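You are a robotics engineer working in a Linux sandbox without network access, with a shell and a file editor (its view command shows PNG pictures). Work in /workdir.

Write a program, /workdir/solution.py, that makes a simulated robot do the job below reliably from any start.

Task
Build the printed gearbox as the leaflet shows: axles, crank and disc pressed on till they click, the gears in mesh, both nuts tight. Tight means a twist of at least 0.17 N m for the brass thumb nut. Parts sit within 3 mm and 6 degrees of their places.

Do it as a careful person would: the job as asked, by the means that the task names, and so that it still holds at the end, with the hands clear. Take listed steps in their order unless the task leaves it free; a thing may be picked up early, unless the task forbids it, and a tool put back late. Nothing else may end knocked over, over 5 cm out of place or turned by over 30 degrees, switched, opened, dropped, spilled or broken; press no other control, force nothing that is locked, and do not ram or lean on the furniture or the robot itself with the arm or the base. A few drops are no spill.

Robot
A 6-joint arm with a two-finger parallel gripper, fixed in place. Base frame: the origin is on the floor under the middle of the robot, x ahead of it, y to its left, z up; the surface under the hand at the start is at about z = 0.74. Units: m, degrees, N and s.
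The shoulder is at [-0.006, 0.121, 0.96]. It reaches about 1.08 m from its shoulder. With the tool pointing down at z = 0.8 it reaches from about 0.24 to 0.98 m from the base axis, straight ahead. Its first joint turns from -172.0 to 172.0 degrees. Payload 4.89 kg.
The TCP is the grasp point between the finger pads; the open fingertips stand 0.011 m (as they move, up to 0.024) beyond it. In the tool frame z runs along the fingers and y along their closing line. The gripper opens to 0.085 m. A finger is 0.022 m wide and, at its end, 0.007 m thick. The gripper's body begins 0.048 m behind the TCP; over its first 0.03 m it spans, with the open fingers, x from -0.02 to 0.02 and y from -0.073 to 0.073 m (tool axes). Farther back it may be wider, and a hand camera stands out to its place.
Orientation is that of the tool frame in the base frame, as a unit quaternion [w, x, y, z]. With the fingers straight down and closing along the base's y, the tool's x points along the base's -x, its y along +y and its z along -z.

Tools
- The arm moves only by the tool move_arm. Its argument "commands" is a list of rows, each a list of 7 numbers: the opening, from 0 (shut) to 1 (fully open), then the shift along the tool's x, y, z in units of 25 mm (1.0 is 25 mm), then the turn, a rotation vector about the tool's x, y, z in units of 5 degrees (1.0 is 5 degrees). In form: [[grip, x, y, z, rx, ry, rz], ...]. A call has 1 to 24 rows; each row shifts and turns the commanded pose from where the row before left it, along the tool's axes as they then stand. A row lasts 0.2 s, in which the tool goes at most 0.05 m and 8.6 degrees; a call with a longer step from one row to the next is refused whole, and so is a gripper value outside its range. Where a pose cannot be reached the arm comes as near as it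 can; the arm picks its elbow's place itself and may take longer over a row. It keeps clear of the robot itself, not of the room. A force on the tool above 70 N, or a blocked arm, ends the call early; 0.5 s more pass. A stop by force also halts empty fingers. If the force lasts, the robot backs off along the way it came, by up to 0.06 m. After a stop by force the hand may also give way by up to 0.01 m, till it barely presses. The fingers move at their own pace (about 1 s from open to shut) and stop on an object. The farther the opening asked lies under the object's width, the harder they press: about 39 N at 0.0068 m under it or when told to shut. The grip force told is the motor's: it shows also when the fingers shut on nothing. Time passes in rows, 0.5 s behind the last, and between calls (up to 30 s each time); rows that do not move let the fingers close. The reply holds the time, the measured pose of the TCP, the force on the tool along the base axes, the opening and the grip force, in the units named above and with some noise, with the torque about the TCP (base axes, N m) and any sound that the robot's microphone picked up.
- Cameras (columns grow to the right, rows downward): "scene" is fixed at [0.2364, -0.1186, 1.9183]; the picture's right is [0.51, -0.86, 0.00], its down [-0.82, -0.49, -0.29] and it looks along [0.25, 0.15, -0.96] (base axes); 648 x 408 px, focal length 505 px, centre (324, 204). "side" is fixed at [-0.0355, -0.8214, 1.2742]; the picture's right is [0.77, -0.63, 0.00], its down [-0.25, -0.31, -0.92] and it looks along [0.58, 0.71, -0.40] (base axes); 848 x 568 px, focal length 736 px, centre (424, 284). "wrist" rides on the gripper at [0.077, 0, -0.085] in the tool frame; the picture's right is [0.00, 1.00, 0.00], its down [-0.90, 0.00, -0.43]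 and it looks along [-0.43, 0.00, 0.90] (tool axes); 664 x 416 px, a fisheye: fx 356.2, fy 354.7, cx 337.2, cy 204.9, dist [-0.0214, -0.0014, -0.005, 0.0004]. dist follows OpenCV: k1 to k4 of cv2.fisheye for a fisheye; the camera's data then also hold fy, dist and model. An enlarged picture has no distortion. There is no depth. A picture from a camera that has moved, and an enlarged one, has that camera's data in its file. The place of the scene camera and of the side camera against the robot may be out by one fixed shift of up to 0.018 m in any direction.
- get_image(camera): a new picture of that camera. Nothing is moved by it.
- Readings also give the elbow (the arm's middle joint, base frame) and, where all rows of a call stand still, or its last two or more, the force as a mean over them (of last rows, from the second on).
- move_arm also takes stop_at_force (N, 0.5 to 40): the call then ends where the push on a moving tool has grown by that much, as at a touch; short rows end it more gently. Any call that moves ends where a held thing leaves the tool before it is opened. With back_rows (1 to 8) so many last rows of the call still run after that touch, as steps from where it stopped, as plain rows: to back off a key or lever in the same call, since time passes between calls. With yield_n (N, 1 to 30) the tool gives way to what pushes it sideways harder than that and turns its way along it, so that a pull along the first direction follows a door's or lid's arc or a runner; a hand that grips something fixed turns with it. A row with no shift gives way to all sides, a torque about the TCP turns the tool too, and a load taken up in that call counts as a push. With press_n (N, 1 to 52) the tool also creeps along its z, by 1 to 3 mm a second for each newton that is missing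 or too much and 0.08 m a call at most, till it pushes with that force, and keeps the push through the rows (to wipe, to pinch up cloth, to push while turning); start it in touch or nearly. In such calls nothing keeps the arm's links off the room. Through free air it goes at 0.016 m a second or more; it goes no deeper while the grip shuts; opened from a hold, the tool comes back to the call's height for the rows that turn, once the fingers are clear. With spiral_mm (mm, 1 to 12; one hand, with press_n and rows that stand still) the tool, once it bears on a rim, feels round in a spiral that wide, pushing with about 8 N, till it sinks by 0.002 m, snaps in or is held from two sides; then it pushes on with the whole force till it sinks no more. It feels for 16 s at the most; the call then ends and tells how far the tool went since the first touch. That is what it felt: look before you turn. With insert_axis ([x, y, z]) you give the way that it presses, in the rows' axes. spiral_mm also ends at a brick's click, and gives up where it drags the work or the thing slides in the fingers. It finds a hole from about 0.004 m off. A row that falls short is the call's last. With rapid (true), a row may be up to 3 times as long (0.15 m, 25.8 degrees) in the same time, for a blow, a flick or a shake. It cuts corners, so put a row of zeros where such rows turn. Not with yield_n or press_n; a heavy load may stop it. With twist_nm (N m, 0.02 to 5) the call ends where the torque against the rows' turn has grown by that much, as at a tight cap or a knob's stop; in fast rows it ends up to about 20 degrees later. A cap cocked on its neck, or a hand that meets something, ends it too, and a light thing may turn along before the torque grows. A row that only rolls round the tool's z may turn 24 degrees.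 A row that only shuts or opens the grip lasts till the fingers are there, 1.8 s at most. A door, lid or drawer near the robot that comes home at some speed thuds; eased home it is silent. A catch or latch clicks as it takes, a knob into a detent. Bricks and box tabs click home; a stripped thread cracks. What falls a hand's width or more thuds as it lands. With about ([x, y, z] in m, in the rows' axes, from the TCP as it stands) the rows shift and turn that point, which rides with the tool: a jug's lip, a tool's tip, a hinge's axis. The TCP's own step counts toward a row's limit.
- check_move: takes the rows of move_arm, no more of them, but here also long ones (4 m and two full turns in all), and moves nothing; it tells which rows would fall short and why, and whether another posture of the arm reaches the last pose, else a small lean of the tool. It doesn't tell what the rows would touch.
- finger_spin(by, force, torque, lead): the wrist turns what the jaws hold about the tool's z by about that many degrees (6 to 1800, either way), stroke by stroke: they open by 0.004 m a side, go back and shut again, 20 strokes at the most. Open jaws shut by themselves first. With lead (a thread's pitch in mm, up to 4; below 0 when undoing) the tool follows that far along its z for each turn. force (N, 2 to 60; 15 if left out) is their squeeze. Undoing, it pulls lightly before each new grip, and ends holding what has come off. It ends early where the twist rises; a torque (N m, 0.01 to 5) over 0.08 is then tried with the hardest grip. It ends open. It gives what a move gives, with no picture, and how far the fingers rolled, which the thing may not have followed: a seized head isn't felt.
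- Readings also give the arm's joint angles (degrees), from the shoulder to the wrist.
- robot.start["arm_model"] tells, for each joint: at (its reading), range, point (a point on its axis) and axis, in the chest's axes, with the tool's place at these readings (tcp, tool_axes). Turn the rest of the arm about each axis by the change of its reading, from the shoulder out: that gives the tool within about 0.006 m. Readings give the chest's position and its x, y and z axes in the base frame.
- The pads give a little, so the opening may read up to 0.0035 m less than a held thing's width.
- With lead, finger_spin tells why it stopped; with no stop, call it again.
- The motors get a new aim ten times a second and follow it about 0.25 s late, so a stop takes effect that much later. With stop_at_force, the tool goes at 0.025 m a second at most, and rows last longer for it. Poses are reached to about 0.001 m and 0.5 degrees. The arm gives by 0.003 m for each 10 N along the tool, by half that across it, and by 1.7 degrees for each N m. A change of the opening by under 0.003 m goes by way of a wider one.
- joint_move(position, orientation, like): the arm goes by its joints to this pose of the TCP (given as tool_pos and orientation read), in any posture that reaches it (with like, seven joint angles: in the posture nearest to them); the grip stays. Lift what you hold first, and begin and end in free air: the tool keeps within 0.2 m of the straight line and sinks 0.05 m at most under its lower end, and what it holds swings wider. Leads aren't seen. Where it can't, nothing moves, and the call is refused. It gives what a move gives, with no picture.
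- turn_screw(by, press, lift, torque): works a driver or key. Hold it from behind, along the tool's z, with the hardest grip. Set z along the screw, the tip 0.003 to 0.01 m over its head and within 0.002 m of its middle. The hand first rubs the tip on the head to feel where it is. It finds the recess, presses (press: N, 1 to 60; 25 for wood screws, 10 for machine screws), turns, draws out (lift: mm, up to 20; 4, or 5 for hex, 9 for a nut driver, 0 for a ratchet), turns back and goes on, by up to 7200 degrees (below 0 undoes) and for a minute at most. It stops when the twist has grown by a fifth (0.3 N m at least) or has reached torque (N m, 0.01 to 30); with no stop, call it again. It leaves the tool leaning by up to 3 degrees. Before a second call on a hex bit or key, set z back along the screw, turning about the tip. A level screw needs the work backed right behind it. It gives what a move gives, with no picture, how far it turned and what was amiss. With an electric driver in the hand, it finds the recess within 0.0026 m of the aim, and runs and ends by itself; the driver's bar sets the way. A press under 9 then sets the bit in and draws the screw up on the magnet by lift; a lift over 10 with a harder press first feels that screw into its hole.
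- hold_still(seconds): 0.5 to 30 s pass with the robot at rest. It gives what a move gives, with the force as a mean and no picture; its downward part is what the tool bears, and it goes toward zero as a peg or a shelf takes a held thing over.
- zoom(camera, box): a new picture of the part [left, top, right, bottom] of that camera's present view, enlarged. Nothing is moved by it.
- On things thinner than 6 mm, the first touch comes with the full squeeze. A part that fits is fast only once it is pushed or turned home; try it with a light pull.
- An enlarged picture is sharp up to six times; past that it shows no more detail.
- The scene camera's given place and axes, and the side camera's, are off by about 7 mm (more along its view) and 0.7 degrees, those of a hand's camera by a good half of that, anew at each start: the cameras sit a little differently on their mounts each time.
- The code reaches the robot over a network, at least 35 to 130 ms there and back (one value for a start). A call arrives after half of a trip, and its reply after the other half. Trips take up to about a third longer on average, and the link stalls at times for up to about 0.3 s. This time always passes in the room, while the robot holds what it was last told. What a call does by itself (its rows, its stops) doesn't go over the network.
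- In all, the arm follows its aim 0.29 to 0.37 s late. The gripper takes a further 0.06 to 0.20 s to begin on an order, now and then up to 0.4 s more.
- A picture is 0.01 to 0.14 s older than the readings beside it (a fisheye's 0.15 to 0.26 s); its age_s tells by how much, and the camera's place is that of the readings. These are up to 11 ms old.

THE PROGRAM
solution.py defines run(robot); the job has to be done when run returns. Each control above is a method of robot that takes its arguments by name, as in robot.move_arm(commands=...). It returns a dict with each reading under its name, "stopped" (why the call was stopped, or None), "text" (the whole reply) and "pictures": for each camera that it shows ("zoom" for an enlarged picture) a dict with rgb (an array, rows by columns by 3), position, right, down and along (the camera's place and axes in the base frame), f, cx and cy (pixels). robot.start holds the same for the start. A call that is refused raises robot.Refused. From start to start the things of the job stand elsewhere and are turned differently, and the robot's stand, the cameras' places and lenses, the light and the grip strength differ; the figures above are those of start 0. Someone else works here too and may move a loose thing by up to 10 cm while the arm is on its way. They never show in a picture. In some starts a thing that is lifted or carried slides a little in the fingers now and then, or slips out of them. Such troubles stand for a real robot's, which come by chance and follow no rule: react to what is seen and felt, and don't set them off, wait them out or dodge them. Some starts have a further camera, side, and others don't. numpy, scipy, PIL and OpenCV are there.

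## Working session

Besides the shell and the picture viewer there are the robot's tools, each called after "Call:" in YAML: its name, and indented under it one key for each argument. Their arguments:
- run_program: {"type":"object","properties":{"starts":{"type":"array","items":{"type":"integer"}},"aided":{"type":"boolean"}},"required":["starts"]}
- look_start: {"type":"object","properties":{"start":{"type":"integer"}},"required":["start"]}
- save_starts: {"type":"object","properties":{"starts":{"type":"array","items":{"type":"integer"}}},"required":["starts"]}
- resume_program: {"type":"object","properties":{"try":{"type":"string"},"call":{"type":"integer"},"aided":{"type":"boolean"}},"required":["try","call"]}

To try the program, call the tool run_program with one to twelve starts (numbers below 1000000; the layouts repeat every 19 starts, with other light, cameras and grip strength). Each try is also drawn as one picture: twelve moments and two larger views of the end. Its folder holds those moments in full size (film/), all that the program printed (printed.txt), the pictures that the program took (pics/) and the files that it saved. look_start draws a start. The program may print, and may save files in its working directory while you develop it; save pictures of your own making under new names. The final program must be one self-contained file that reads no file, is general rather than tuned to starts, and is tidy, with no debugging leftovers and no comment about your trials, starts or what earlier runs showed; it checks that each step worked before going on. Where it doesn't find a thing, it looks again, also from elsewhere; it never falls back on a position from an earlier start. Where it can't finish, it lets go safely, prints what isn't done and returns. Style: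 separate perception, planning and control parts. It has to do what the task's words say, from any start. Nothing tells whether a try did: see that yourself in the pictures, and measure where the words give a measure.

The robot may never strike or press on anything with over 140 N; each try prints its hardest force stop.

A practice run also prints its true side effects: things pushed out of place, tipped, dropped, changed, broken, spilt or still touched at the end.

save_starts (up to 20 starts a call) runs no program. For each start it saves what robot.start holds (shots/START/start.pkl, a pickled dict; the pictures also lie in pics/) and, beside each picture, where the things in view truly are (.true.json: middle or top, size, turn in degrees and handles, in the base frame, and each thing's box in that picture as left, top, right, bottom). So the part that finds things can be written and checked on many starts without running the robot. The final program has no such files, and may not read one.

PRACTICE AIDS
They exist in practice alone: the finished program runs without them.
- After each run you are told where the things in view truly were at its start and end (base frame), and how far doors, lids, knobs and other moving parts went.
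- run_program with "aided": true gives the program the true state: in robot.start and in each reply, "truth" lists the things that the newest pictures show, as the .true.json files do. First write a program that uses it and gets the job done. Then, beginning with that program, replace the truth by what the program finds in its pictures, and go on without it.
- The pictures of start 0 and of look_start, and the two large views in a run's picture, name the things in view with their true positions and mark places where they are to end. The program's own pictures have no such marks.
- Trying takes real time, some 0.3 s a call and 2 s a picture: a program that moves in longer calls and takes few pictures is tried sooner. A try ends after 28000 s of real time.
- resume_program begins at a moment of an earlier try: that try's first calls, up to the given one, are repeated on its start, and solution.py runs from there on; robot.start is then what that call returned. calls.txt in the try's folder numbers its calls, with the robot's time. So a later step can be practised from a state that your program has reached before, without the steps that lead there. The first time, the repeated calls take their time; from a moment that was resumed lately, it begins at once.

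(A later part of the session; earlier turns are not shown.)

View /workdir/v/a.png

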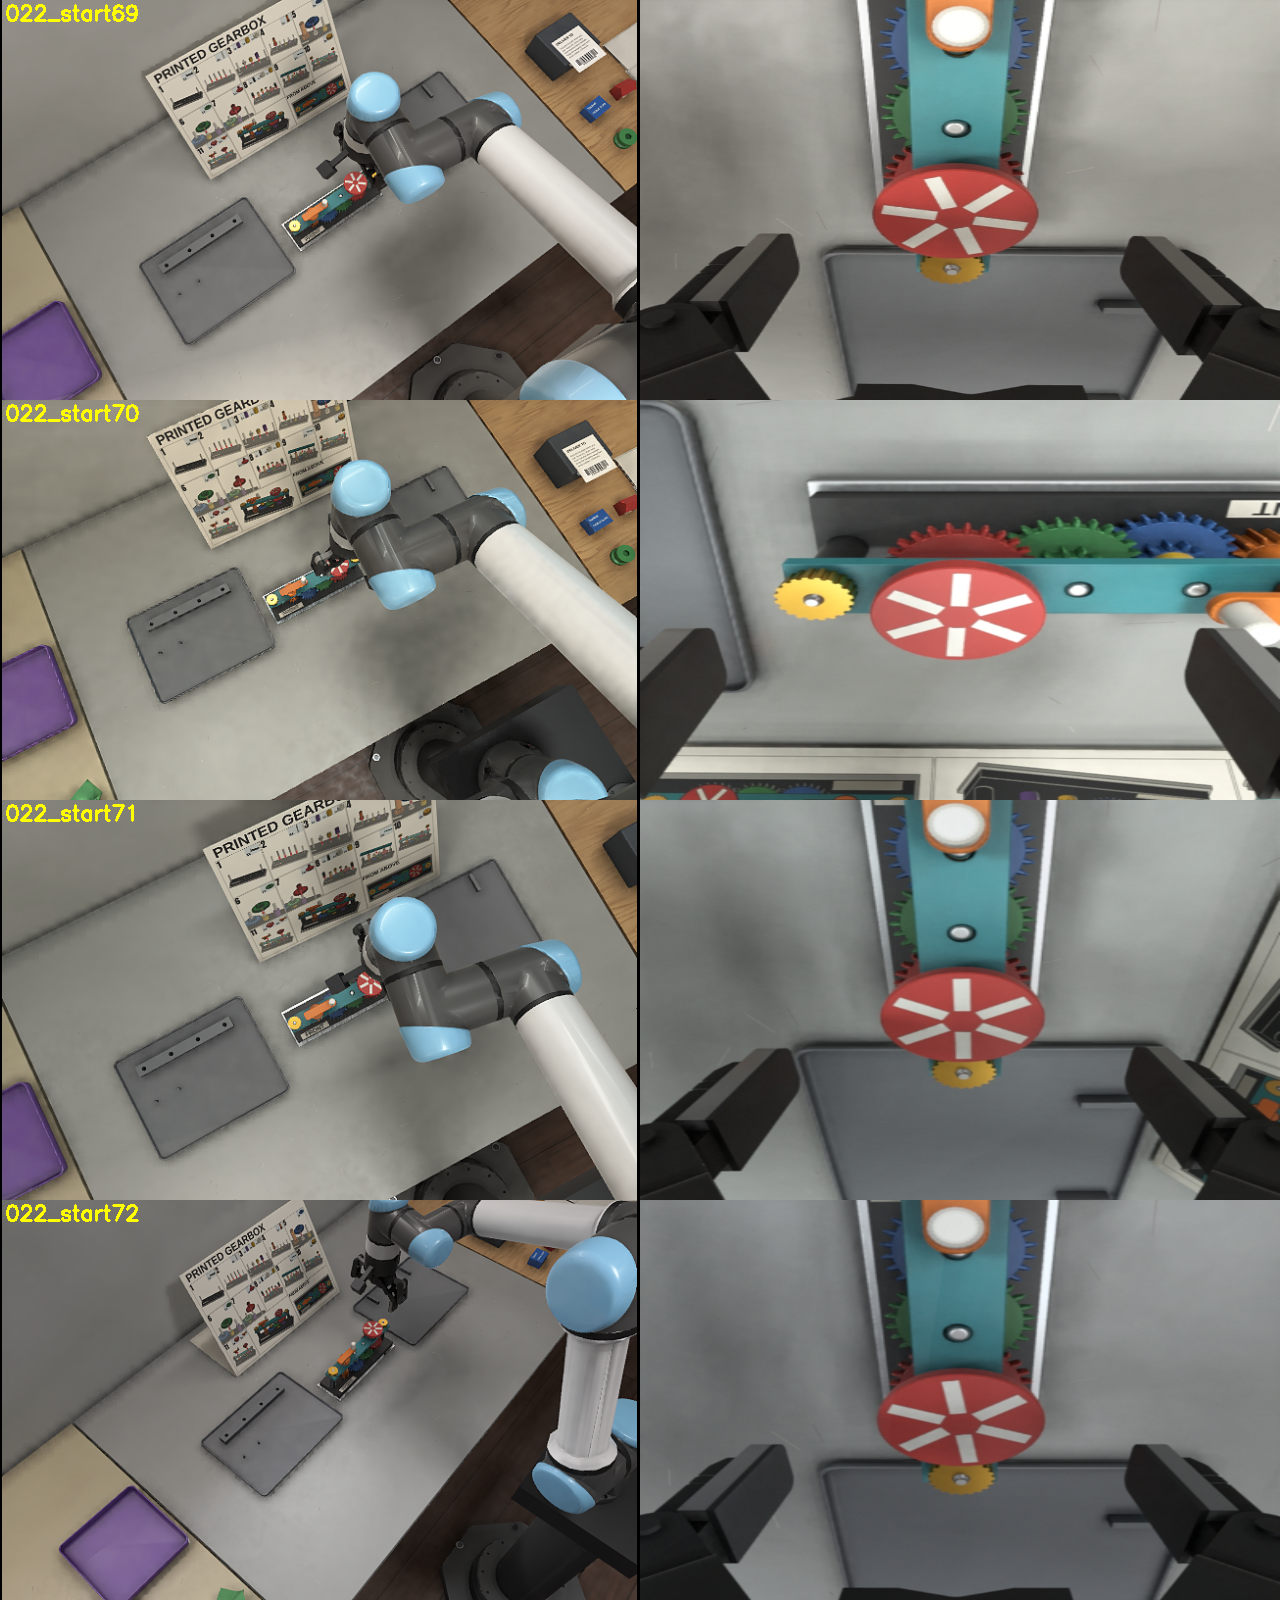

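```bash
cd /workdir && cat src/h_build.py
```

```text
class Builder:
    """Fetches the parts and fits them, checking each one before the next."""

    def __init__(self, arm, scout):
        self.arm, self.scout, self.bench, self.planner = arm, scout, scout.bench, scout.planner
        self.slid = 0.0         # how far the part in the hand was seen to slide in the fingers
        self.tries = 0          # how often it was brought to its place with this grip
        self.brought = False    # whether the part of this step has gone towards its pin since it was last taken
        self.last_seen = self.bench.base.position

    # ---------------------------------------------------------------- taking a part

    def choose(self, step):
        """A grip on a loose part for the step; None if a part had first to be brought into the open."""
        bench, awkward = self.bench, []
        if bench.missing[step.model]:
            self.scout.seek(self.last_seen)
        parts = [part for part in bench.loose if part.model is step.model]
        if not parts:
            raise Impasse(f"no {step.model.name} was found")
        for part in sorted(parts, key=self.planner.urgency):
            self.last_seen, part = part.middle, self.scout.revisit(part) if part in bench.loose else None
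            if part is None:
                raise Mishap("it is no longer where it was")
            grip = self.planner.grip(part, step)
            if grip is not None:
                return grip
            awkward.append(part)
        if not any(map(self.move_aside, awkward)):
            raise Mishap("it cannot be gripped where it lies")
        return None

    def move_aside(self, part):
        """Brings a part that cannot be gripped into the open; tells whether there was a way to."""
        if self.planner.remoteness(part.middle):
            return self.drag(part) or self.shove(part)
        return self.shove(part) or self.drag(part)

    def shove(self, part):
        """Pushes a part aside with the shut fingertips; tells whether there was a way to."""
        arm, plan = self.arm, self.planner.shoving(part)
        if plan is None:
            return False
        start, way, idle = plan
        self.planner.failed.append(start)
        arm.set_fingers(0, still=2)
        if not self.scout.travel([shifted(start, UP * 0.015)]):
            return False
        if arm.move(start, step=3 * MM, stop_at_force=4):
            arm.follow([shifted(start, way * share) for share in np.linspace(0, 1, 20)], stop_at_force=6)
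            run = length(arm.pose[:3, 3] - start[:3, 3])
            part.pose = shifted(part.pose, way * max(0.0, run - idle) / length(way))
            arm.follow([shifted(start, way * share) for share in np.linspace(run / length(way), 0, 10)])
        self.rise(self.bench.table + DECK * MM + HOVER)
        return True

    def drag(self, part):
        """Bears lightly on a part with the shut fingertips and draws it aside; tells whether there was a way to."""
        arm, plan = self.arm, self.planner.dragging(part)
        if plan is None:
            return False
        pose, way = plan
        arm.set_fingers(0, still=2)
        if not self.scout.travel([shifted(pose, UP * 0.015)]):
            return False
        arm.move(shifted(pose, -UP * 3 * MM), step=2 * MM, stop_at_force=3)
        arm.shift(way, step=4 * MM, press_n=3, **self.downward())
        part.pose = shifted(part.pose, (arm.pose[:3, 3] - pose[:3, 3]) * [1, 1, 0])
        self.rise(part.cloud[:, 2].max() + 0.02)
        return True

    def grasp(self, grip):
        """Comes down on a part, shuts the fingers, and sees how it sits in them."""
        arm, bench, part = self.arm, self.bench, grip.part
        radius, rise = max(part.model.radius, 0.03) + 0.01, part.cloud[:, 2].max() + 8 * MM - lowest(grip.pose, grip.width)
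        self.planner.failed.append(grip.pose)
        arm.set_fingers(grip.opening)
        if not self.scout.travel([shifted(grip.pose, UP * rise)]):
            raise Mishap("there is no way to it")
        seen = refit([arm.view(part.middle, radius).behind(bench.fixed)], part)
        if seen.match < min(0.3, part.match / 2):
            raise Mishap("it is no longer where it was")
        if not arm.move(shifted(grip.pose, seen.middle - part.middle), step=5 * MM, stop_at_force=8):
            raise Mishap("the fingers met something")
        arm.set_fingers(0, still=2)
        if arm.gap < 2 * MM and part.match < SURE:
            bench.mistaken.append(part)
            bench.forget(part)
        if abs(arm.gap + 0.5 * MM - grip.width) > 3 * MM:
            raise Mishap("the fingers did not shut on it as they should")
        self.planner.failed.pop()
        closing = arm.pose[:3, 1]
        across = (arm.pose[:3, 3] - seen.position) @ closing - (grip.pose[:3, 3] - part.position) @ grip.pose[:3, 1]
        view = arm.view(part.middle, radius).behind(bench.fixed)
        held = fit_in_hand(view, seen.at(shifted(seen.pose, closing * across)), arm.pose, direction(heading(closing) + 90), 3 * MM)
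        arm.held, arm.width, self.slid, self.tries = held.at(inverse(arm.pose) @ held.pose), grip.width, 0.0, 0
        bench.forget(part)

    def look_at_hold(self, view):
        """Sees whether the part has slid or swung in the fingers."""
        arm = self.arm
        load = fit_in_hand(view, arm.load, arm.pose, arm.pose[:3, 2], 12 * MM)
        if load.match < 0.5:
            load = fit_in_hand(view, arm.load, arm.pose, arm.pose[:3, 2], 12 * MM, apply(arm.pose, UP * 12 * MM))
        self.slid += length(load.middle - arm.load.middle)
        arm.held = load.at(inverse(arm.pose) @ load.pose)

    def rise(self, level):
        """Takes the hand and its load up above a level; an empty hand opens wide if there is room."""
        arm = self.arm
        for _ in range(2):
            bottom = min(lowest(arm.aim, arm.gap), arm.load.cloud[:, 2].min() if arm.held else np.inf)
            if arm.move(arm.kinematics.drawn_in(shifted(arm.aim, UP * max(0.0, level - bottom))), step=15 * MM):
                break
        if not arm.held and self.planner.space().room(arm.aim, WIDEST) > 3 * MM:
            arm.set_fingers(WIDEST, still=2)

    def let_go(self, clear_of):
        self.arm.held = None
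        self.arm.set_fingers(min(self.arm.gap + 10 * MM, WIDEST), still=2)
        self.rise(clear_of)

    def park(self):
        """Sets the part in the hand down on a free spot."""
        arm, self.brought = self.arm, False
        for height in (0.03, 0.02):
            pose = self.planner.parking(arm.held, arm.width, self.last_seen)
            if pose is None:
                raise Mishap("there is no place to set it down")
            if not self.scout.travel([shifted(pose, UP * height)]):
                self.planner.failed.append(pose)
                raise Mishap("there is no way to where it was to be set down")
            self.look_at_hold(arm.view(arm.load.middle, 0.06))
        arm.move(shifted(pose, -UP * (MM + self.slid)), step=2 * MM, stop_at_force=4)
        load = arm.load
        tip = 90 if load.model is AXLE else 0 if tilt(load.pose) < 70 else load.tip
        part = resting(load.model, tip, heading(load.pose[:3, 2]) if tip else load.yaw, self.bench.support(load.footing))
        self.last_seen = part.middle
        self.bench.loose.append(part)
        self.let_go(load.cloud[:, 2].max() + 0.02)

    def fetch(self, step):
        """Takes a part for the step, setting it down and taking it anew where the first grip will not do."""
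        arm, self.brought = self.arm, False
        for _ in range(6):
            grip = self.choose(step)
            if grip is not None:
                self.grasp(grip)
                arm.move(arm.kinematics.drawn_in(shifted(arm.aim, UP * 0.03)), step=10 * MM)
                if grip.direct:
                    return
                self.park()
        raise Mishap("it could not be taken upright")

    # ---------------------------------------------------------------- fitting it

    def misplacement(self, part, step):
        """How far a part is from the place of a step, along the axes of the base."""
        return apply(inverse(self.bench.base.pose), part.position) - step.place

    def height(self, step):
        return self.misplacement(self.arm.load, step)[2]

    def offset(self, step):
        return length(self.misplacement(self.arm.load, step)[:2])

    def downward(self):
        """What tells a pressing call which way is down."""
        down = -self.arm.aim[2, :3]
        return {} if down[2] > 0.9995 else {"insert_axis": down.tolist()}

    def sight(self, step):
        """Sees the part and the base anew, and tells how far the part is out of line."""
        view = self.arm.view(self.arm.load.position, 0.07)
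        self.look_at_hold(view)
        if not self.bench.follow_base(self.scout.masked(view)):
            self.scout.seek_base()
            return np.inf
        return self.offset(step) + tilt(self.arm.load.pose) * MM / 2

    def sink(self, step, over, stride, aside=0.0):
        """Brings the part down to so far over where it enters."""
        seated = self.planner.seated(self.arm.held, step, heading(self.arm.aim[:3, 1]) - 90)
        self.arm.move(shifted(seated, UP * (step.travel + over + self.slid) + aside), step=stride)

    def line_up(self, step):
        """Brings the part just over its pin or hole, as the pictures show the two."""
        arm, self.tries = self.arm, self.tries + 1
        self.brought, arm.clicked = True, False
        for _ in range(3):
            seated = self.planner.seating(arm.held, arm.width, step, slack=2)
            if seated is None or not self.scout.travel([shifted(seated, UP * (HOVER - step.seat * MM))]):
                self.park()
                raise Mishap("there is no way to its place with this grip")
            if self.sight(step) < 3 * MM:
                break
        else:
            raise Mishap("it could not be lined up")
        if step.model is AXLE:
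            self.sink(step, 12 * MM, 15 * MM)
            if self.sight(step) == np.inf:
                raise Mishap("the base was not where it had been")
        for _ in range(3):
            self.sink(step, 7 * MM, 3 * MM)
            self.sink(step, 3.5 * MM, 2 * MM)
            if self.offset(step) < 0.8 * MM:
                break

    def lower(self, step):
        """Slides the part down its pin till it bears; teeth are turned into mesh, and a part that catches is eased on."""
        arm, caught = self.arm, np.inf
        pecks = [direction(turn) * MM for turn in range(0, 720, 144)] + [np.zeros(3)] if step.model is AXLE else []
        for _ in range(6 + len(pecks)):
            arm.shift(-UP * (self.height(step) + 4 * MM + self.slid), step=2.5 * MM, stop_at_force=9 if step.clicks else 6)
            height = self.height(step)
            if height < (step.loose + 3.5) * MM or step.clicks and arm.clicked:
                return
            if step.model in DRIVEN_BY and height < 13 * MM:
                wiggle = 0.7 * TOOTH * np.sin(np.linspace(0, 2 * np.pi, 20))
                arm.follow([turned(arm.aim, UP * turn, arm.load.position) for turn in wiggle], press_n=2, **self.downward())
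            elif pecks and height > 10 * MM:
                self.sink(step, 3 * MM, 2 * MM, aside=pecks.pop())
            elif height < caught - 5 * MM:
                caught = height
                timed_out = arm.follow([], still=2, press_n=5 if step.model is NUT else 8, spiral_mm=3, **self.downward())
                if timed_out and self.height(step) > caught - 6 * MM:
                    break
            else:
                break
        if self.height(step) > step.travel - 10 * MM:
            raise Mishap(f"it stuck {self.height(step) / MM:.0f} mm above its place")

    def fasten(self, step):
        """Presses or screws the part home if it needs that, and takes the hand off it."""
        arm = self.arm
        if step.clicks:
            arm.follow([], still=4, press_n=0.5 * arm.squeeze, **self.downward())
        arm.shift(UP * max(0.0, arm.force[2] - 1) * GIVE)
        if step.model is NUT:
            self.tighten(step)
        self.let_go(self.bench.table + (DECK + max(step.seat + step.model.height / MM, 68) + 25) * MM)
        if step.clicks and not arm.clicked:
            raise Mishap("it did not click")

    def tighten(self, step):
        """Runs the nut down its stud till it resists a twist well over the one asked for."""
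        arm, torque = self.arm, float(np.clip(0.0095 * self.arm.squeeze, 0.2, 0.25))
        underside = arm.load.position[2] - max(0.0, self.height(step) - step.loose * MM)
        too_high, arm.held = lowest(arm.pose, arm.width) - underside - 2 * MM, None
        if abs(too_high) > 1.5 * MM:
            arm.set_fingers(arm.width + 8 * MM, still=2)
            arm.shift(-UP * too_high, step=2 * MM)
        for _ in range(6):
            arm.spin(by=1800, lead=1.0, torque=torque)
            arm.set_fingers(0, still=2)
            if abs(arm.gap - arm.width) > 3 * MM:
                raise Mishap("it is no longer between the fingers")
            arm.move(turned(arm.aim, -UP * 16, arm.aim[:3, 3]), twist_nm=0.2)
            if "torque" in (arm.reply["stopped"] or ""):
                return
        raise Mishap("it did not come tight")

    def push_home(self, part):
        """Presses on a part with the shut fingertips, harder and harder till it clicks."""
        arm = self.arm
        face = apply(part.pose, UP * max(solid.high for solid in part.model.solids if solid.distance(np.zeros(2)) < 0))
        arm.set_fingers(0, still=2)
        if not self.scout.travel(self.planner.pushing(face, 0.03), self.planner.space(part)):
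            raise Mishap("there is no way to press on it")
        arm.clicked = False
        arm.shift(-UP * 0.035, step=3 * MM, stop_at_force=5)
        for force in (12, 20, 30):
            if not arm.clicked:
                arm.follow([], still=6, press_n=force)
        self.rise(face[2] + 0.05)

    def secure_axles(self):
        """Presses the axles that can be got at home again, if something was heard to come loose."""
        if self.arm.popped:
            self.arm.popped = False
            for axle in (part for part in self.bench.assembly if part.model is AXLE):
                with suppress(Mishap):
                    self.push_home(axle)

    def fit(self, step):
        """Takes a part to its place and fastens it there."""
        if self.arm.held and self.tries >= 2:
            self.park()
        if not self.arm.held:
            self.fetch(step)
        self.line_up(step)
        self.lower(step)
        self.fasten(step)

    def mend(self, step, part):
        """Goes on with a part that is on its pin, but no longer in the hand."""
        if step.clicks:
            self.push_home(part)
        elif self.misplacement(part, step)[2] > SEATED or step.model is NUT:
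            grip = self.planner.grip(part, step)
            if grip is None:
                raise Mishap("it cannot be gripped on its pin")
            self.grasp(grip)
            self.lower(step)
            self.fasten(step)

    def inspect(self, step):
        """Checks by a picture that the part is in its place, and enters it as fitted."""
        part = self.scout.on_pin(step)
        if part is None:
            raise Mishap("it does not show in its place")
        if self.misplacement(part, step)[2] > SEATED:
            raise Mishap(f"it sits {self.misplacement(part, step)[2] / MM:.0f} mm too high")
        self.bench.fitted.append(Thing(step.model, frame(step.place, part.yaw - self.bench.base.yaw)))

    def withdraw(self):
        """After a mishap: takes the hand up out of the work, with the part if it still has it."""
        arm, level = self.arm, self.bench.table + DECK * MM + HOVER
        if arm.lost_at is not None:
            self.last_seen, arm.lost_at = arm.lost_at, None
        elif self.brought:
            self.last_seen = arm.pose[:3, 3]
        if arm.held or arm.opening > 0:
            self.rise(level)
        else:
            self.let_go(level)

    def carry_out(self, step):
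        """Does a step, mending what goes amiss."""
        self.brought = False
        for attempt in range(16):
            try:
                if attempt:
                    self.withdraw()
                part = self.scout.on_pin(step) if self.brought and not self.arm.held else None
                if part is None:
                    self.fit(step)
                else:
                    self.mend(step, part)
                self.inspect(step)
                return self.secure_axles()
            except Mishap as mishap:
                print(f"{step}: {mishap}")
        raise Impasse(f"{step} could not be fitted")

    def finish(self):
        """Leaves the hand empty, open and well above the work."""
        with suppress(Mishap):
            self.withdraw()
            if self.arm.held:
                self.park()
        with suppress(Mishap):
            if self.arm.held:
                self.arm.shift(-UP * (self.arm.load.footing[2] - self.bench.table), step=4 * MM, stop_at_force=4)
        self.let_go(self.bench.table + 0.2)


def run(robot):
    arm, left = Arm(robot), list(STEPS)
    try:
        scout = Scout(arm)
        scout.explore()
        builder = Builder(arm, scout)
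        try:
            while left:
                builder.carry_out(left[0])
                del left[0]
        finally:
            builder.finish()
    except (Mishap, Impasse, robot.Refused) as trouble:
        print(f"Stopped: {trouble}")
    print("Not done: " + ", ".join(map(str, left)) if left else "The gearbox is built.")
```

Call:
run_program:
  starts: [73,74,75,76,77,78,79,80]

```text
start 73: the program ran to its end; ended at 1285 s after 598 calls; force stops 0; side effects: none; picture: runs/023_start73/film.png
truly, at the start (base frame, m): gearbox base middle [0.47, 0.0, 0.785], turned -41.0 degrees; short spacer middle [0.366, 0.332, 0.744], turned 169.0 degrees; medium spacer middle [0.739, 0.081, 0.749], turned -163.0 degrees; long spacer middle [0.701, 0.175, 0.759], turned -74.0 degrees; medium spacer middle [0.592, 0.432, 0.755], turned 64.0 degrees; short spacer middle [0.877, 0.309, 0.744], turned -178.0 degrees; orange tall pinion middle [0.694, -0.081, 0.773], turned -105.0 degrees; blue double gear middle [0.419, -0.294, 0.749], turned -83.0 degrees; green double gear middle [0.588, -0.381, 0.755], turned -123.0 degrees; red output gear middle [0.825, -0.268, 0.759], turned -46.0 degrees; bridge bar middle [0.678, -0.285, 0.762], turned -90.0 degrees; bridge pillar middle [0.54, 0.181, 0.769], turned -72.0 degrees; bridge pillar middle [0.643, 0.368, 0.769], turned -116.0 degrees; steel axle middle [0.675, 0.397, 0.781], turned -89.0 degrees; steel axle middle [0.676, 0.337, 0.781], turned -89.0 degrees; steel axle middle [0.677, 0.277, 0.781], turned -89.0 degrees
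truly, at the end (base frame, m): gearbox base middle [0.466, 0.0, 0.785], turned -41.0 degrees; short spacer middle [0.452, 0.013, 0.766], turned 101.0 degrees; medium spacer middle [0.481, -0.013, 0.771], turned 155.0 degrees; long spacer middle [0.51, -0.038, 0.775], turned -101.0 degrees; medium spacer middle [0.452, 0.013, 0.798], turned -68.0 degrees; short spacer middle [0.48, -0.012, 0.802], turned -84.0 degrees; orange tall pinion middle [0.422, 0.039, 0.795], turned -137.0 degrees; blue double gear middle [0.452, 0.013, 0.78], turned -50.0 degrees; green double gear middle [0.481, -0.013, 0.789], turned -109.0 degrees; red output gear middle [0.509, -0.038, 0.808], turned -65.0 degrees; bridge bar middle [0.466, 0.001, 0.812], turned -41.0 degrees; bridge pillar middle [0.388, 0.069, 0.785], turned -113.0 degrees; bridge pillar middle [0.544, -0.068, 0.785], turned -173.0 degrees; steel axle middle [0.51, -0.038, 0.783], turned -145.0 degrees; steel axle middle [0.481, -0.013, 0.783], turned -146.0 degrees; steel axle middle [0.451, 0.013, 0.783], turned -146.0 degrees
The gearbox is built.

start 74: the program ran to its end; ended at 1437 s after 671 calls; force stops 0; side effects: none; picture: runs/023_start74/film.png
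truly, at the start (base frame, m): gearbox base middle [0.636, 0.017, 0.785], turned 100.0 degrees; short spacer middle [0.869, 0.325, 0.744], turned 170.0 degrees; medium spacer middle [1.011, 0.394, 0.749], turned -148.0 degrees; long spacer middle [0.6, 0.403, 0.753], turned 37.0 degrees; medium spacer middle [0.58, 0.285, 0.749], turned 157.0 degrees; short spacer middle [0.726, 0.266, 0.75], turned -147.0 degrees; orange tall pinion middle [0.52, -0.331, 0.773], turned 124.0 degrees; blue double gear middle [0.764, -0.288, 0.755], turned -96.0 degrees; green double gear middle [0.522, -0.131, 0.749], turned 35.0 degrees; red output gear middle [0.832, 0.051, 0.759], turned -27.0 degrees; bridge bar middle [0.828, -0.285, 0.762], turned -90.0 degrees; bridge pillar middle [0.52, 0.154, 0.763], turned -130.0 degrees; bridge pillar middle [0.937, 0.346, 0.763], turned 80.0 degrees; steel axle middle [0.816, 0.395, 0.781], turned -90.0 degrees; steel axle middle [0.816, 0.335, 0.781], turned -90.0 degrees; steel axle middle [0.816, 0.275, 0.781], turned -90.0 degrees
truly, at the end (base frame, m): gearbox base middle [0.635, 0.017, 0.785], turned 99.0 degrees; short spacer middle [0.632, 0.036, 0.802], turned 93.0 degrees; medium spacer middle [0.638, -0.002, 0.798], turned 125.0 degrees; long spacer middle [0.626, 0.074, 0.775], turned -74.0 degrees; medium spacer middle [0.632, 0.036, 0.771], turned 61.0 degrees; short spacer middle [0.638, -0.002, 0.766], turned 128.0 degrees; orange tall pinion middle [0.644, -0.041, 0.795], turned 53.0 degrees; blue double gear middle [0.638, -0.002, 0.78], turned -131.0 degrees; green double gear middle [0.632, 0.036, 0.789], turned 0.0 degrees; red output gear middle [0.626, 0.074, 0.808], turned -104.0 degrees; bridge bar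 middle [0.636, 0.016, 0.812], turned -81.0 degrees; bridge pillar middle [0.652, -0.086, 0.785], turned 150.0 degrees; bridge pillar middle [0.618, 0.12, 0.785], turned -7.0 degrees; steel axle middle [0.626, 0.074, 0.783], turned 176.0 degrees; steel axle middle [0.632, 0.036, 0.783], turned 174.0 degrees; steel axle middle [0.638, -0.002, 0.783], turned 174.0 degrees
the medium spacer at x = 19 mm: it is no longer where it was
the medium spacer at x = 19 mm: it is no longer where it was
The gearbox is built.

start 75: the program ran to its end; ended at 1184 s after 550 calls; force stops 0; side effects: none; picture: runs/023_start75/film.png
truly, at the start (base frame, m): gearbox base middle [0.541, 0.049, 0.785], turned -167.0 degrees; short spacer middle [0.663, 0.33, 0.75], turned -87.0 degrees; medium spacer middle [0.816, -0.024, 0.749], turned 92.0 degrees; long spacer middle [0.602, 0.176, 0.759], turned -107.0 degrees; medium spacer middle [0.74, 0.242, 0.755], turned -105.0 degrees; short spacer middle [0.536, 0.155, 0.744], turned -21.0 degrees; orange tall pinion middle [0.646, -0.475, 0.773], turned 154.0 degrees; blue double gear middle [0.742, -0.046, 0.749], turned -49.0 degrees; green double gear middle [0.669, -0.179, 0.755], turned -13.0 degrees; red output gear middle [0.514, -0.193, 0.759], turned 153.0 degrees; bridge bar middle [0.778, -0.285, 0.762], turned -90.0 degrees; bridge pillar middle [0.559, 0.327, 0.763], turned -127.0 degrees; bridge pillar middle [0.709, 0.495, 0.763], turned 3.0 degrees; steel axle middle [0.766, 0.395, 0.781], turned -90.0 degrees; steel axle middle [0.766, 0.335, 0.781], turned -90.0 degrees; steel axle middle [0.766, 0.275, 0.781], turned -90.0 degrees
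truly, at the end (base frame, m): gearbox base middle [0.538, 0.05, 0.785], turned -168.0 degrees; short spacer middle [0.519, 0.045, 0.802], turned -92.0 degrees; medium spacer middle [0.556, 0.054, 0.798], turned 121.0 degrees; long spacer middle [0.481, 0.037, 0.776], turned -96.0 degrees; medium spacer middle [0.519, 0.046, 0.771], turned -85.0 degrees; short spacer middle [0.556, 0.054, 0.766], turned -12.0 degrees; orange tall pinion middle [0.595, 0.062, 0.795], turned -35.0 degrees; blue double gear middle [0.557, 0.054, 0.78], turned -65.0 degrees; green double gear middle [0.519, 0.046, 0.789], turned 47.0 degrees; red output gear middle [0.481, 0.037, 0.808], turned -154.0 degrees; bridge bar middle [0.538, 0.05, 0.812], turned 12.0 degrees; bridge pillar middle [0.639, 0.072, 0.785], turned -131.0 degrees; bridge pillar middle [0.436, 0.028, 0.785], turned -14.0 degrees; steel axle middle [0.481, 0.037, 0.783], turned -91.0 degrees; steel axle middle [0.519, 0.045, 0.783], turned -91.0 degrees; steel axle middle [0.557, 0.054, 0.783], turned -93.0 degrees
The gearbox is built.

start 76: the program ran to its end; ended at 1245 s after 559 calls; force stops 0; side effects: none; picture: runs/023_start76/film.png
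truly, at the start (base frame, m): gearbox base middle [0.403, -0.026, 0.785], turned 21.0 degrees; short spacer middle [0.369, 0.182, 0.744], turned 33.0 degrees; medium spacer middle [0.342, 0.268, 0.749], turned -43.0 degrees; long spacer middle [0.703, 0.104, 0.753], turned 81.0 degrees; medium spacer middle [0.425, 0.09, 0.749], turned 151.0 degrees; short spacer middle [0.526, 0.104, 0.744], turned -123.0 degrees; orange tall pinion middle [0.689, 0.014, 0.773], turned 88.0 degrees; blue double gear middle [0.674, -0.499, 0.749], turned 120.0 degrees; green double gear middle [0.692, -0.065, 0.749], turned -59.0 degrees; red output gear middle [0.587, -0.27, 0.765], turned -106.0 degrees; bridge bar middle [0.695, -0.274, 0.762], turned -88.0 degrees; bridge pillar middle [0.654, 0.487, 0.763], turned 56.0 degrees; bridge pillar middle [0.57, 0.525, 0.763], turned -86.0 degrees; steel axle middle [0.666, 0.395, 0.781], turned -90.0 degrees; steel axle middle [0.666, 0.335, 0.781], turned -90.0 degrees; steel axle middle [0.666, 0.275, 0.781], turned -90.0 degrees
truly, at the end (base frame, m): gearbox base middle [0.403, -0.026, 0.785], turned 20.0 degrees; short spacer middle [0.422, -0.019, 0.802], turned 39.0 degrees; medium spacer middle [0.385, -0.033, 0.798], turned -52.0 degrees; long spacer middle [0.458, -0.006, 0.775], turned 101.0 degrees; medium spacer middle [0.422, -0.019, 0.771], turned 170.0 degrees; short spacer middle [0.385, -0.033, 0.766], turned -101.0 degrees; orange tall pinion middle [0.349, -0.046, 0.795], turned 125.0 degrees; blue double gear middle [0.385, -0.032, 0.78], turned -166.0 degrees; green double gear middle [0.421, -0.019, 0.789], turned -30.0 degrees; red output gear middle [0.458, -0.006, 0.808], turned -55.0 degrees;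 bridge bar middle [0.404, -0.026, 0.812], turned 20.0 degrees; bridge pillar middle [0.305, -0.061, 0.785], turned 47.0 degrees; bridge pillar middle [0.501, 0.01, 0.785], turned -91.0 degrees; steel axle middle [0.458, -0.006, 0.783], turned -85.0 degrees; steel axle middle [0.421, -0.019, 0.783], turned -85.0 degrees; steel axle middle [0.385, -0.033, 0.783], turned -85.0 degrees
The gearbox is built.

start 77: the program ran to its end; ended at 1289 s after 604 calls; force stops 0; side effects: none; picture: runs/023_start77/film.png
truly, at the start (base frame, m): gearbox base middle [0.584, 0.17, 0.785], turned -14.0 degrees; short spacer middle [0.756, 0.275, 0.744], turned -75.0 degrees; medium spacer middle [0.643, 0.639, 0.749], turned 138.0 degrees; long spacer middle [0.902, 0.464, 0.753], turned 113.0 degrees; medium spacer middle [0.793, 0.284, 0.749], turned -6.0 degrees; short spacer middle [0.475, 0.469, 0.744], turned -60.0 degrees; orange tall pinion middle [0.659, -0.039, 0.779], turned -105.0 degrees; blue double gear middle [0.927, -0.163, 0.749], turned -10.0 degrees; green double gear middle [0.482, -0.02, 0.749], turned 12.0 degrees; red output gear middle [0.699, -0.194, 0.765], turned -168.0 degrees; bridge bar middle [0.778, -0.135, 0.762], turned -90.0 degrees; bridge pillar middle [0.838, 0.602, 0.763], turned 173.0 degrees; bridge pillar middle [0.604, 0.522, 0.769], turned -150.0 degrees; steel axle middle [0.766, 0.545, 0.781], turned -90.0 degrees; steel axle middle [0.766, 0.485, 0.781], turned -90.0 degrees; steel axle middle [0.766, 0.425, 0.781], turned -90.0 degrees
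truly, at the end (base frame, m): gearbox base middle [0.584, 0.17, 0.785], turned -14.0 degrees; short spacer middle [0.564, 0.175, 0.766], turned -88.0 degrees; medium spacer middle [0.603, 0.165, 0.771], turned 79.0 degrees; long spacer middle [0.64, 0.156, 0.775], turned 115.0 degrees; medium spacer middle [0.564, 0.175, 0.798], turned -168.0 degrees; short spacer middle [0.602, 0.166, 0.802], turned -105.0 degrees; orange tall pinion middle [0.527, 0.184, 0.795], turned -105.0 degrees; blue double gear middle [0.565, 0.175, 0.78], turned 0.0 degrees; green double gear middle [0.603, 0.165, 0.789], turned 35.0 degrees; red output gear middle [0.64, 0.156, 0.808], turned -162.0 degrees; bridge bar middle [0.583, 0.17, 0.812], turned -14.0 degrees; bridge pillar middle [0.685, 0.144, 0.785], turned 134.0 degrees; bridge pillar middle [0.482, 0.195, 0.785], turned 166.0 degrees; steel axle middle [0.64, 0.156, 0.783], turned -134.0 degrees; steel axle middle [0.602, 0.165, 0.783], turned -134.0 degrees; steel axle middle [0.565, 0.175, 0.783], turned -119.0 degrees
The gearbox is built.

start 78: the program ran to its end; ended at 1782 s after 821 calls; force stops 0; side effects: none; picture: runs/023_start78/film.png
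truly, at the start (base frame, m): gearbox base middle [0.544, 0.06, 0.785], turned -1.0 degrees; short spacer middle [0.543, 0.426, 0.744], turned 61.0 degrees; medium spacer middle [0.721, 0.452, 0.755], turned -15.0 degrees; long spacer middle [0.821, 0.023, 0.753], turned 104.0 degrees; medium spacer middle [0.928, 0.438, 0.749], turned 45.0 degrees; short spacer middle [0.637, 0.317, 0.75], turned -82.0 degrees; orange tall pinion middle [0.707, -0.121, 0.779], turned 1.0 degrees; blue double gear middle [0.746, -0.436, 0.749], turned -154.0 degrees; green double gear middle [0.76, -0.019, 0.749], turned -173.0 degrees; red output gear middle [0.528, -0.198, 0.759], turned -104.0 degrees; bridge bar middle [0.778, -0.235, 0.762], turned -90.0 degrees; bridge pillar middle [0.814, 0.111, 0.763], turned 74.0 degrees; bridge pillar middle [0.65, 0.564, 0.763], turned 176.0 degrees; steel axle middle [0.763, 0.435, 0.781], turned -91.0 degrees; steel axle middle [0.762, 0.375, 0.781], turned -91.0 degrees; steel axle middle [0.76, 0.315, 0.781], turned -91.0 degrees
truly, at the end (base frame, m): gearbox base middle [0.543, 0.06, 0.785], turned -1.0 degrees; short spacer middle [0.563, 0.06, 0.802], turned 29.0 degrees; medium spacer middle [0.563, 0.059, 0.771], turned -37.0 degrees; long spacer middle [0.601, 0.058, 0.775], turned 118.0 degrees; medium spacer middle [0.524, 0.06, 0.798], turned 42.0 degrees; short spacer middle [0.524, 0.06, 0.766], turned -98.0 degrees; orange tall pinion middle [0.485, 0.061, 0.795], turned 33.0 degrees; blue double gear middle [0.524, 0.06, 0.78], turned -103.0 degrees; green double gear middle [0.563, 0.06, 0.789], turned -145.0 degrees; red output gear middle [0.602, 0.059, 0.808], turned -62.0 degrees; bridge bar middle [0.543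, 0.06, 0.812], turned -1.0 degrees; bridge pillar middle [0.439, 0.062, 0.785], turned 71.0 degrees; bridge pillar middle [0.648, 0.057, 0.785], turned 144.0 degrees; steel axle middle [0.602, 0.058, 0.783], turned 122.0 degrees; steel axle middle [0.524, 0.06, 0.783], turned -108.0 degrees; steel axle middle [0.563, 0.059, 0.783], turned 94.0 degrees
the axle at x = -19 mm: it stuck 12 mm above its place
the axle at x = -19 mm: it stuck 14 mm above its place
the axle at x = 19 mm: it stuck 12 mm above its place
the axle at x = 19 mm: it stuck 14 mm above its place
the axle at x = 58 mm: it is no longer where it was
the medium spacer at x = -19 mm: it is no longer where it was
the medium spacer at x = -19 mm: it is no longer where it was
the crank at x = -58 mm: it slipped out of the fingers
the disc at x = 58 mm: it slipped out of the fingers
The gearbox is built.

start 79: the program ran to its end; ended at 1996 s after 744 calls; force stops 0; side effects: none; picture: runs/023_start79/film.png
truly, at the start (base frame, m): gearbox base middle [0.612, 0.013, 0.785], turned -90.0 degrees; short spacer middle [0.619, 0.508, 0.744], turned 105.0 degrees; medium spacer middle [0.539, 0.097, 0.749], turned -27.0 degrees; long spacer middle [0.597, 0.416, 0.759], turned 74.0 degrees; medium spacer middle [0.516, -0.092, 0.749], turned 41.0 degrees; short spacer middle [0.464, 0.134, 0.744], turned -91.0 degrees; orange tall pinion middle [0.538, 0.003, 0.773], turned -4.0 degrees; blue double gear middle [0.91, -0.262, 0.749], turned -42.0 degrees; green double gear middle [0.715, 0.081, 0.749], turned 34.0 degrees; red output gear middle [0.457, -0.172, 0.759], turned 99.0 degrees; bridge bar middle [0.728, -0.285, 0.762], turned -90.0 degrees; bridge pillar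 middle [0.773, 0.357, 0.763], turned 120.0 degrees; bridge pillar middle [0.72, 0.239, 0.769], turned 17.0 degrees; steel axle middle [0.693, 0.404, 0.781], turned -91.0 degrees; steel axle middle [0.692, 0.344, 0.781], turned -91.0 degrees; steel axle middle [0.691, 0.284, 0.781], turned -91.0 degrees
truly, at the end (base frame, m): gearbox base middle [0.611, 0.013, 0.785], turned -90.0 degrees; short spacer middle [0.619, 0.508, 0.744], turned 105.0 degrees; medium spacer middle [0.539, 0.097, 0.749], turned -27.0 degrees; long spacer middle [0.597, 0.416, 0.759], turned 74.0 degrees; medium spacer middle [0.516, -0.092, 0.749], turned 41.0 degrees; short spacer middle [0.464, 0.134, 0.744], turned -91.0 degrees; orange tall pinion middle [0.538, 0.003, 0.773], turned -4.0 degrees; blue double gear middle [0.91, -0.262, 0.749], turned -42.0 degrees; green double gear middle [0.715, 0.081, 0.749], turned 34.0 degrees; red output gear middle [0.457, -0.172, 0.759], turned 99.0 degrees; bridge bar middle [0.728, -0.285, 0.762], turned -90.0 degrees; bridge pillar middle [0.773, 0.357, 0.763], turned 120.0 degrees; bridge pillar middle [0.72, 0.239, 0.769], turned 17.0 degrees; steel axle middle [0.611, -0.007, 0.783], turned 164.0 degrees; steel axle middle [0.611, 0.032, 0.783], turned 164.0 degrees; steel axle middle [0.61, 0.071, 0.783], turned 168.0 degrees
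the axle at x = -58 mm: it slipped out of the fingers
the axle at x = -58 mm: it sits 11 mm too high
the axle at x = -58 mm: it sits 5 mm too high
the axle at x = -58 mm: it sits 6 mm too high
the axle at x = -58 mm: it sits 5 mm too high
the axle at x = -58 mm: it sits 5 mm too high
the axle at x = -58 mm: it does not show in its place
the axle at x = -19 mm: it is no longer where it was
the axle at x = 58 mm: it is no longer where it was
the axle at x = 58 mm: it is no longer where it was
Stopped: no axle was found
Not done: the axle at x = 58 mm, the short spacer at x = -19 mm, the medium spacer at x = 19 mm, the long spacer at x = 58 mm, the pinion at x = -58 mm, the blue gear at x = -19 mm, the green gear at x = 19 mm, the output gear at x = 58 mm, the pillar at x = -104 mm, the pillar at x = 104 mm, the medium spacer at x = -19 mm, the short spacer at x = 19 mm, the bridge bar at x = 0 mm, the thumb nut at x = -104 mm, the thumb nut at x = 104 mm, the crank at x = -58 mm, the disc at x = 58 mm

start 80: the program ran to its end; ended at 1327 s after 626 calls; force stops 0; side effects: none; picture: runs/023_start80/film.png
truly, at the start (base frame, m): gearbox base middle [0.578, 0.091, 0.785], turned 12.0 degrees; short spacer middle [0.7, 0.286, 0.75], turned -154.0 degrees; medium spacer middle [0.88, 0.485, 0.749], turned -34.0 degrees; long spacer middle [0.536, 0.274, 0.753], turned -98.0 degrees; medium spacer middle [0.712, 0.229, 0.755], turned 18.0 degrees; short spacer middle [0.733, 0.094, 0.744], turned 59.0 degrees; orange tall pinion middle [0.638, -0.019, 0.773], turned -107.0 degrees; blue double gear middle [0.47, -0.181, 0.749], turned -39.0 degrees; green double gear middle [0.728, -0.223, 0.755], turned 102.0 degrees; red output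 gear middle [0.763, 0.02, 0.759], turned -78.0 degrees; bridge bar middle [0.809, -0.235, 0.762], turned -86.0 degrees; bridge pillar middle [0.649, 0.372, 0.769], turned -5.0 degrees; bridge pillar middle [0.795, 0.338, 0.769], turned 117.0 degrees; steel axle middle [0.766, 0.445, 0.781], turned -90.0 degrees; steel axle middle [0.766, 0.385, 0.781], turned -90.0 degrees; steel axle middle [0.766, 0.325, 0.781], turned -90.0 degrees
truly, at the end (base frame, m): gearbox base middle [0.578, 0.092, 0.785], turned 12.0 degrees; short spacer middle [0.597, 0.096, 0.802], turned -158.0 degrees; medium spacer middle [0.559, 0.088, 0.798], turned -36.0 degrees; long spacer middle [0.635, 0.104, 0.775], turned -101.0 degrees; medium spacer middle [0.597, 0.096, 0.771], turned -60.0 degrees; short spacer middle [0.559, 0.088, 0.766], turned 71.0 degrees; orange tall pinion middle [0.521, 0.08, 0.795], turned -80.0 degrees; blue double gear middle [0.559, 0.088, 0.78], turned 28.0 degrees; green double gear middle [0.597, 0.095, 0.789], turned 142.0 degrees; red output gear middle [0.635, 0.104, 0.808], turned -60.0 degrees; bridge bar middle [0.578, 0.092, 0.812], turned 12.0 degrees; bridge pillar middle [0.476, 0.07, 0.785], turned -8.0 degrees; bridge pillar middle [0.68, 0.113, 0.785], turned 116.0 degrees; steel axle middle [0.635, 0.104, 0.783], turned -108.0 degrees; steel axle middle [0.597, 0.096, 0.783], turned -93.0 degrees; steel axle middle [0.559, 0.088, 0.783], turned -89.0 degrees
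the crank at x = -58 mm: it stuck 13 mm above its place
the crank at x = -58 mm: there is no way to its place with this grip
The gearbox is built.
```

```bash
cd /workdir; cat runs/023_start79/printed.txt | head -20; ls runs/023_start79/pics | wc -l; sed -n 1,200p runs/023_start79/calls.txt | awk '{printf "%s:%s:%s  ", $1,$2,$4} END {print ""}'
```

```text
the axle at x = -58 mm: it slipped out of the fingers
the axle at x = -58 mm: it sits 11 mm too high
the axle at x = -58 mm: it sits 5 mm too high
the axle at x = -58 mm: it sits 6 mm too high
the axle at x = -58 mm: it sits 5 mm too high
the axle at x = -58 mm: it sits 5 mm too high
the axle at x = -58 mm: it does not show in its place
the axle at x = -19 mm: it is no longer where it was
the axle at x = 58 mm: it is no longer where it was
the axle at x = 58 mm: it is no longer where it was
Stopped: no axle was found
Not done: the axle at x = 58 mm, the short spacer at x = -19 mm, the medium spacer at x = 19 mm, the long spacer at x = 58 mm, the pinion at x = -58 mm, the blue gear at x = -19 mm, the green gear at x = 19 mm, the output gear at x = 58 mm, the pillar at x = -104 mm, the pillar at x = 104 mm, the medium spacer at x = -19 mm, the short spacer at x = 19 mm, the bridge bar at x = 0 mm, the thumb nut at x = -104 mm, the thumb nut at x = 104 mm, the crank at x = -58 mm, the disc at x = 58 mm
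528
1:4.6:move_arm  2:6.2:move_arm  3:6.2:get_image  4:8.8:move_arm  5:10.4:move_arm  6:10.5:get_image  7:13.1:move_arm  8:14.6:move_arm  9:14.7:get_image  10:18.4:move_arm  11:19.9:move_arm  12:20.0:get_image  13:22.2:move_arm  14:22.3:get_image  15:24.9:move_arm  16:26.4:move_arm  17:26.5:get_image  18:30.1:move_arm  19:30.2:get_image  20:32.8:move_arm  21:34.4:move_arm  22:34.5:get_image  23:36.9:move_arm  24:37.0:get_image  25:45.2:move_arm  26:46.8:move_arm  27:46.8:zoom  28:49.4:move_arm  29:49.5:zoom  30:51.7:move_arm  31:51.8:zoom  32:54.0:move_arm  33:55.5:move_arm  34:55.8:zoom  35:58.4:move_arm  36:60.0:move_arm  37:60.1:zoom  38:63.9:move_arm  39:64.0:zoom  40:67.1:move_arm  41:67.2:zoom  42:72.8:move_arm  43:75.6:move_arm  44:75.7:zoom  45:78.5:move_arm  46:78.5:zoom  47:113.7:move_arm  48:113.8:zoom  49:113.9:get_image  50:116.1:move_arm  51:118.0:move_arm  52:118.1:zoom  53:120.5:move_arm  54:122.1:move_arm  55:122.2:zoom  56:124.0:move_arm  57:129.1:move_arm  58:130.4:move_arm  59:131.6:move_arm  60:133.8:move_arm  61:133.8:zoom  62:138.1:move_arm  63:138.2:zoom  64:143.9:move_arm  65:145.4:move_arm  66:145.5:zoom  67:148.0:move_arm  68:153.6:move_arm  69:155.1:move_arm  70:157.4:move_arm  71:159.4:move_arm  72:161.3:move_arm  73:163.3:move_arm  74:165.0:move_arm  75:166.6:move_arm  76:168.7:move_arm  77:168.8:zoom  78:170.9:move_arm  79:172.5:move_arm  80:172.5:zoom  81:178.2:move_arm  82:179.8:move_arm  83:179.9:zoom  84:181.2:move_arm  85:182.3:move_arm  86:182.4:zoom  87:188.1:move_arm  88:189.7:move_arm  89:189.8:zoom  90:195.4:move_arm  91:197.0:move_arm  92:197.1:zoom  93:199.5:move_arm  94:205.2:move_arm  95:206.3:move_arm  96:209.5:move_arm  97:211.5:move_arm  98:213.4:move_arm  99:215.4:move_arm  100:217.2:move_arm  101:218.8:move_arm  102:221.1:move_arm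  103:222.7:move_arm  104:222.8:zoom  105:225.0:move_arm  106:226.6:move_arm  107:226.7:zoom  108:232.4:move_arm  109:233.9:move_arm  110:234.0:zoom  111:235.3:move_arm  112:236.4:move_arm  113:236.5:zoom  114:242.3:move_arm  115:243.9:move_arm  116:244.0:zoom  117:249.7:move_arm  118:251.2:move_arm  119:251.3:zoom  120:253.6:move_arm  121:259.2:move_arm  122:260.3:move_arm  123:263.4:move_arm  124:265.3:move_arm  125:267.3:move_arm  126:269.3:move_arm  127:271.0:move_arm  128:272.6:move_arm  129:275.0:move_arm  130:276.6:move_arm  131:276.7:zoom  132:278.9:move_arm  133:279.0:zoom  134:284.7:move_arm  135:286.3:move_arm  136:286.3:zoom  137:287.6:move_arm  138:288.8:move_arm  139:288.9:zoom  140:294.6:move_arm  141:296.1:move_arm  142:296.2:zoom  143:301.9:move_arm  144:303.5:move_arm  145:303.6:zoom  146:305.8:move_arm  147:311.5:move_arm  148:312.6:move_arm  149:315.5:move_arm  150:317.5:move_arm  151:319.4:move_arm  152:321.4:move_arm  153:323.2:move_arm  154:324.7:move_arm  155:327.1:move_arm  156:328.7:move_arm  157:328.8:zoom  158:331.0:move_arm  159:332.6:move_arm  160:332.7:zoom  161:338.5:move_arm  162:340.0:move_arm  163:340.1:zoom  164:341.4:move_arm  165:342.5:move_arm  166:342.6:zoom  167:348.3:move_arm  168:349.9:move_arm  169:350.0:zoom  170:355.7:move_arm  171:357.2:move_arm  172:357.3:zoom  173:359.8:move_arm  174:365.4:move_arm  175:366.5:move_arm  176:369.5:move_arm  177:371.5:move_arm  178:373.4:move_arm  179:375.4:move_arm  180:377.2:move_arm  181:378.7:move_arm  182:381.1:move_arm  183:381.2:zoom  184:383.5:move_arm  185:385.1:move_arm  186:385.2:zoom  187:390.9:move_arm  188:392.4:move_arm  189:392.5:zoom  190:393.8:move_arm  191:394.9:move_arm  192:395.0:zoom  193:400.7:move_arm  194:402.3:move_arm  195:402.3:zoom  196:408.1:move_arm  197:409.6:move_arm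  198:409.7:zoom  199:412.1:move_arm  200:417.7:move_arm  
```

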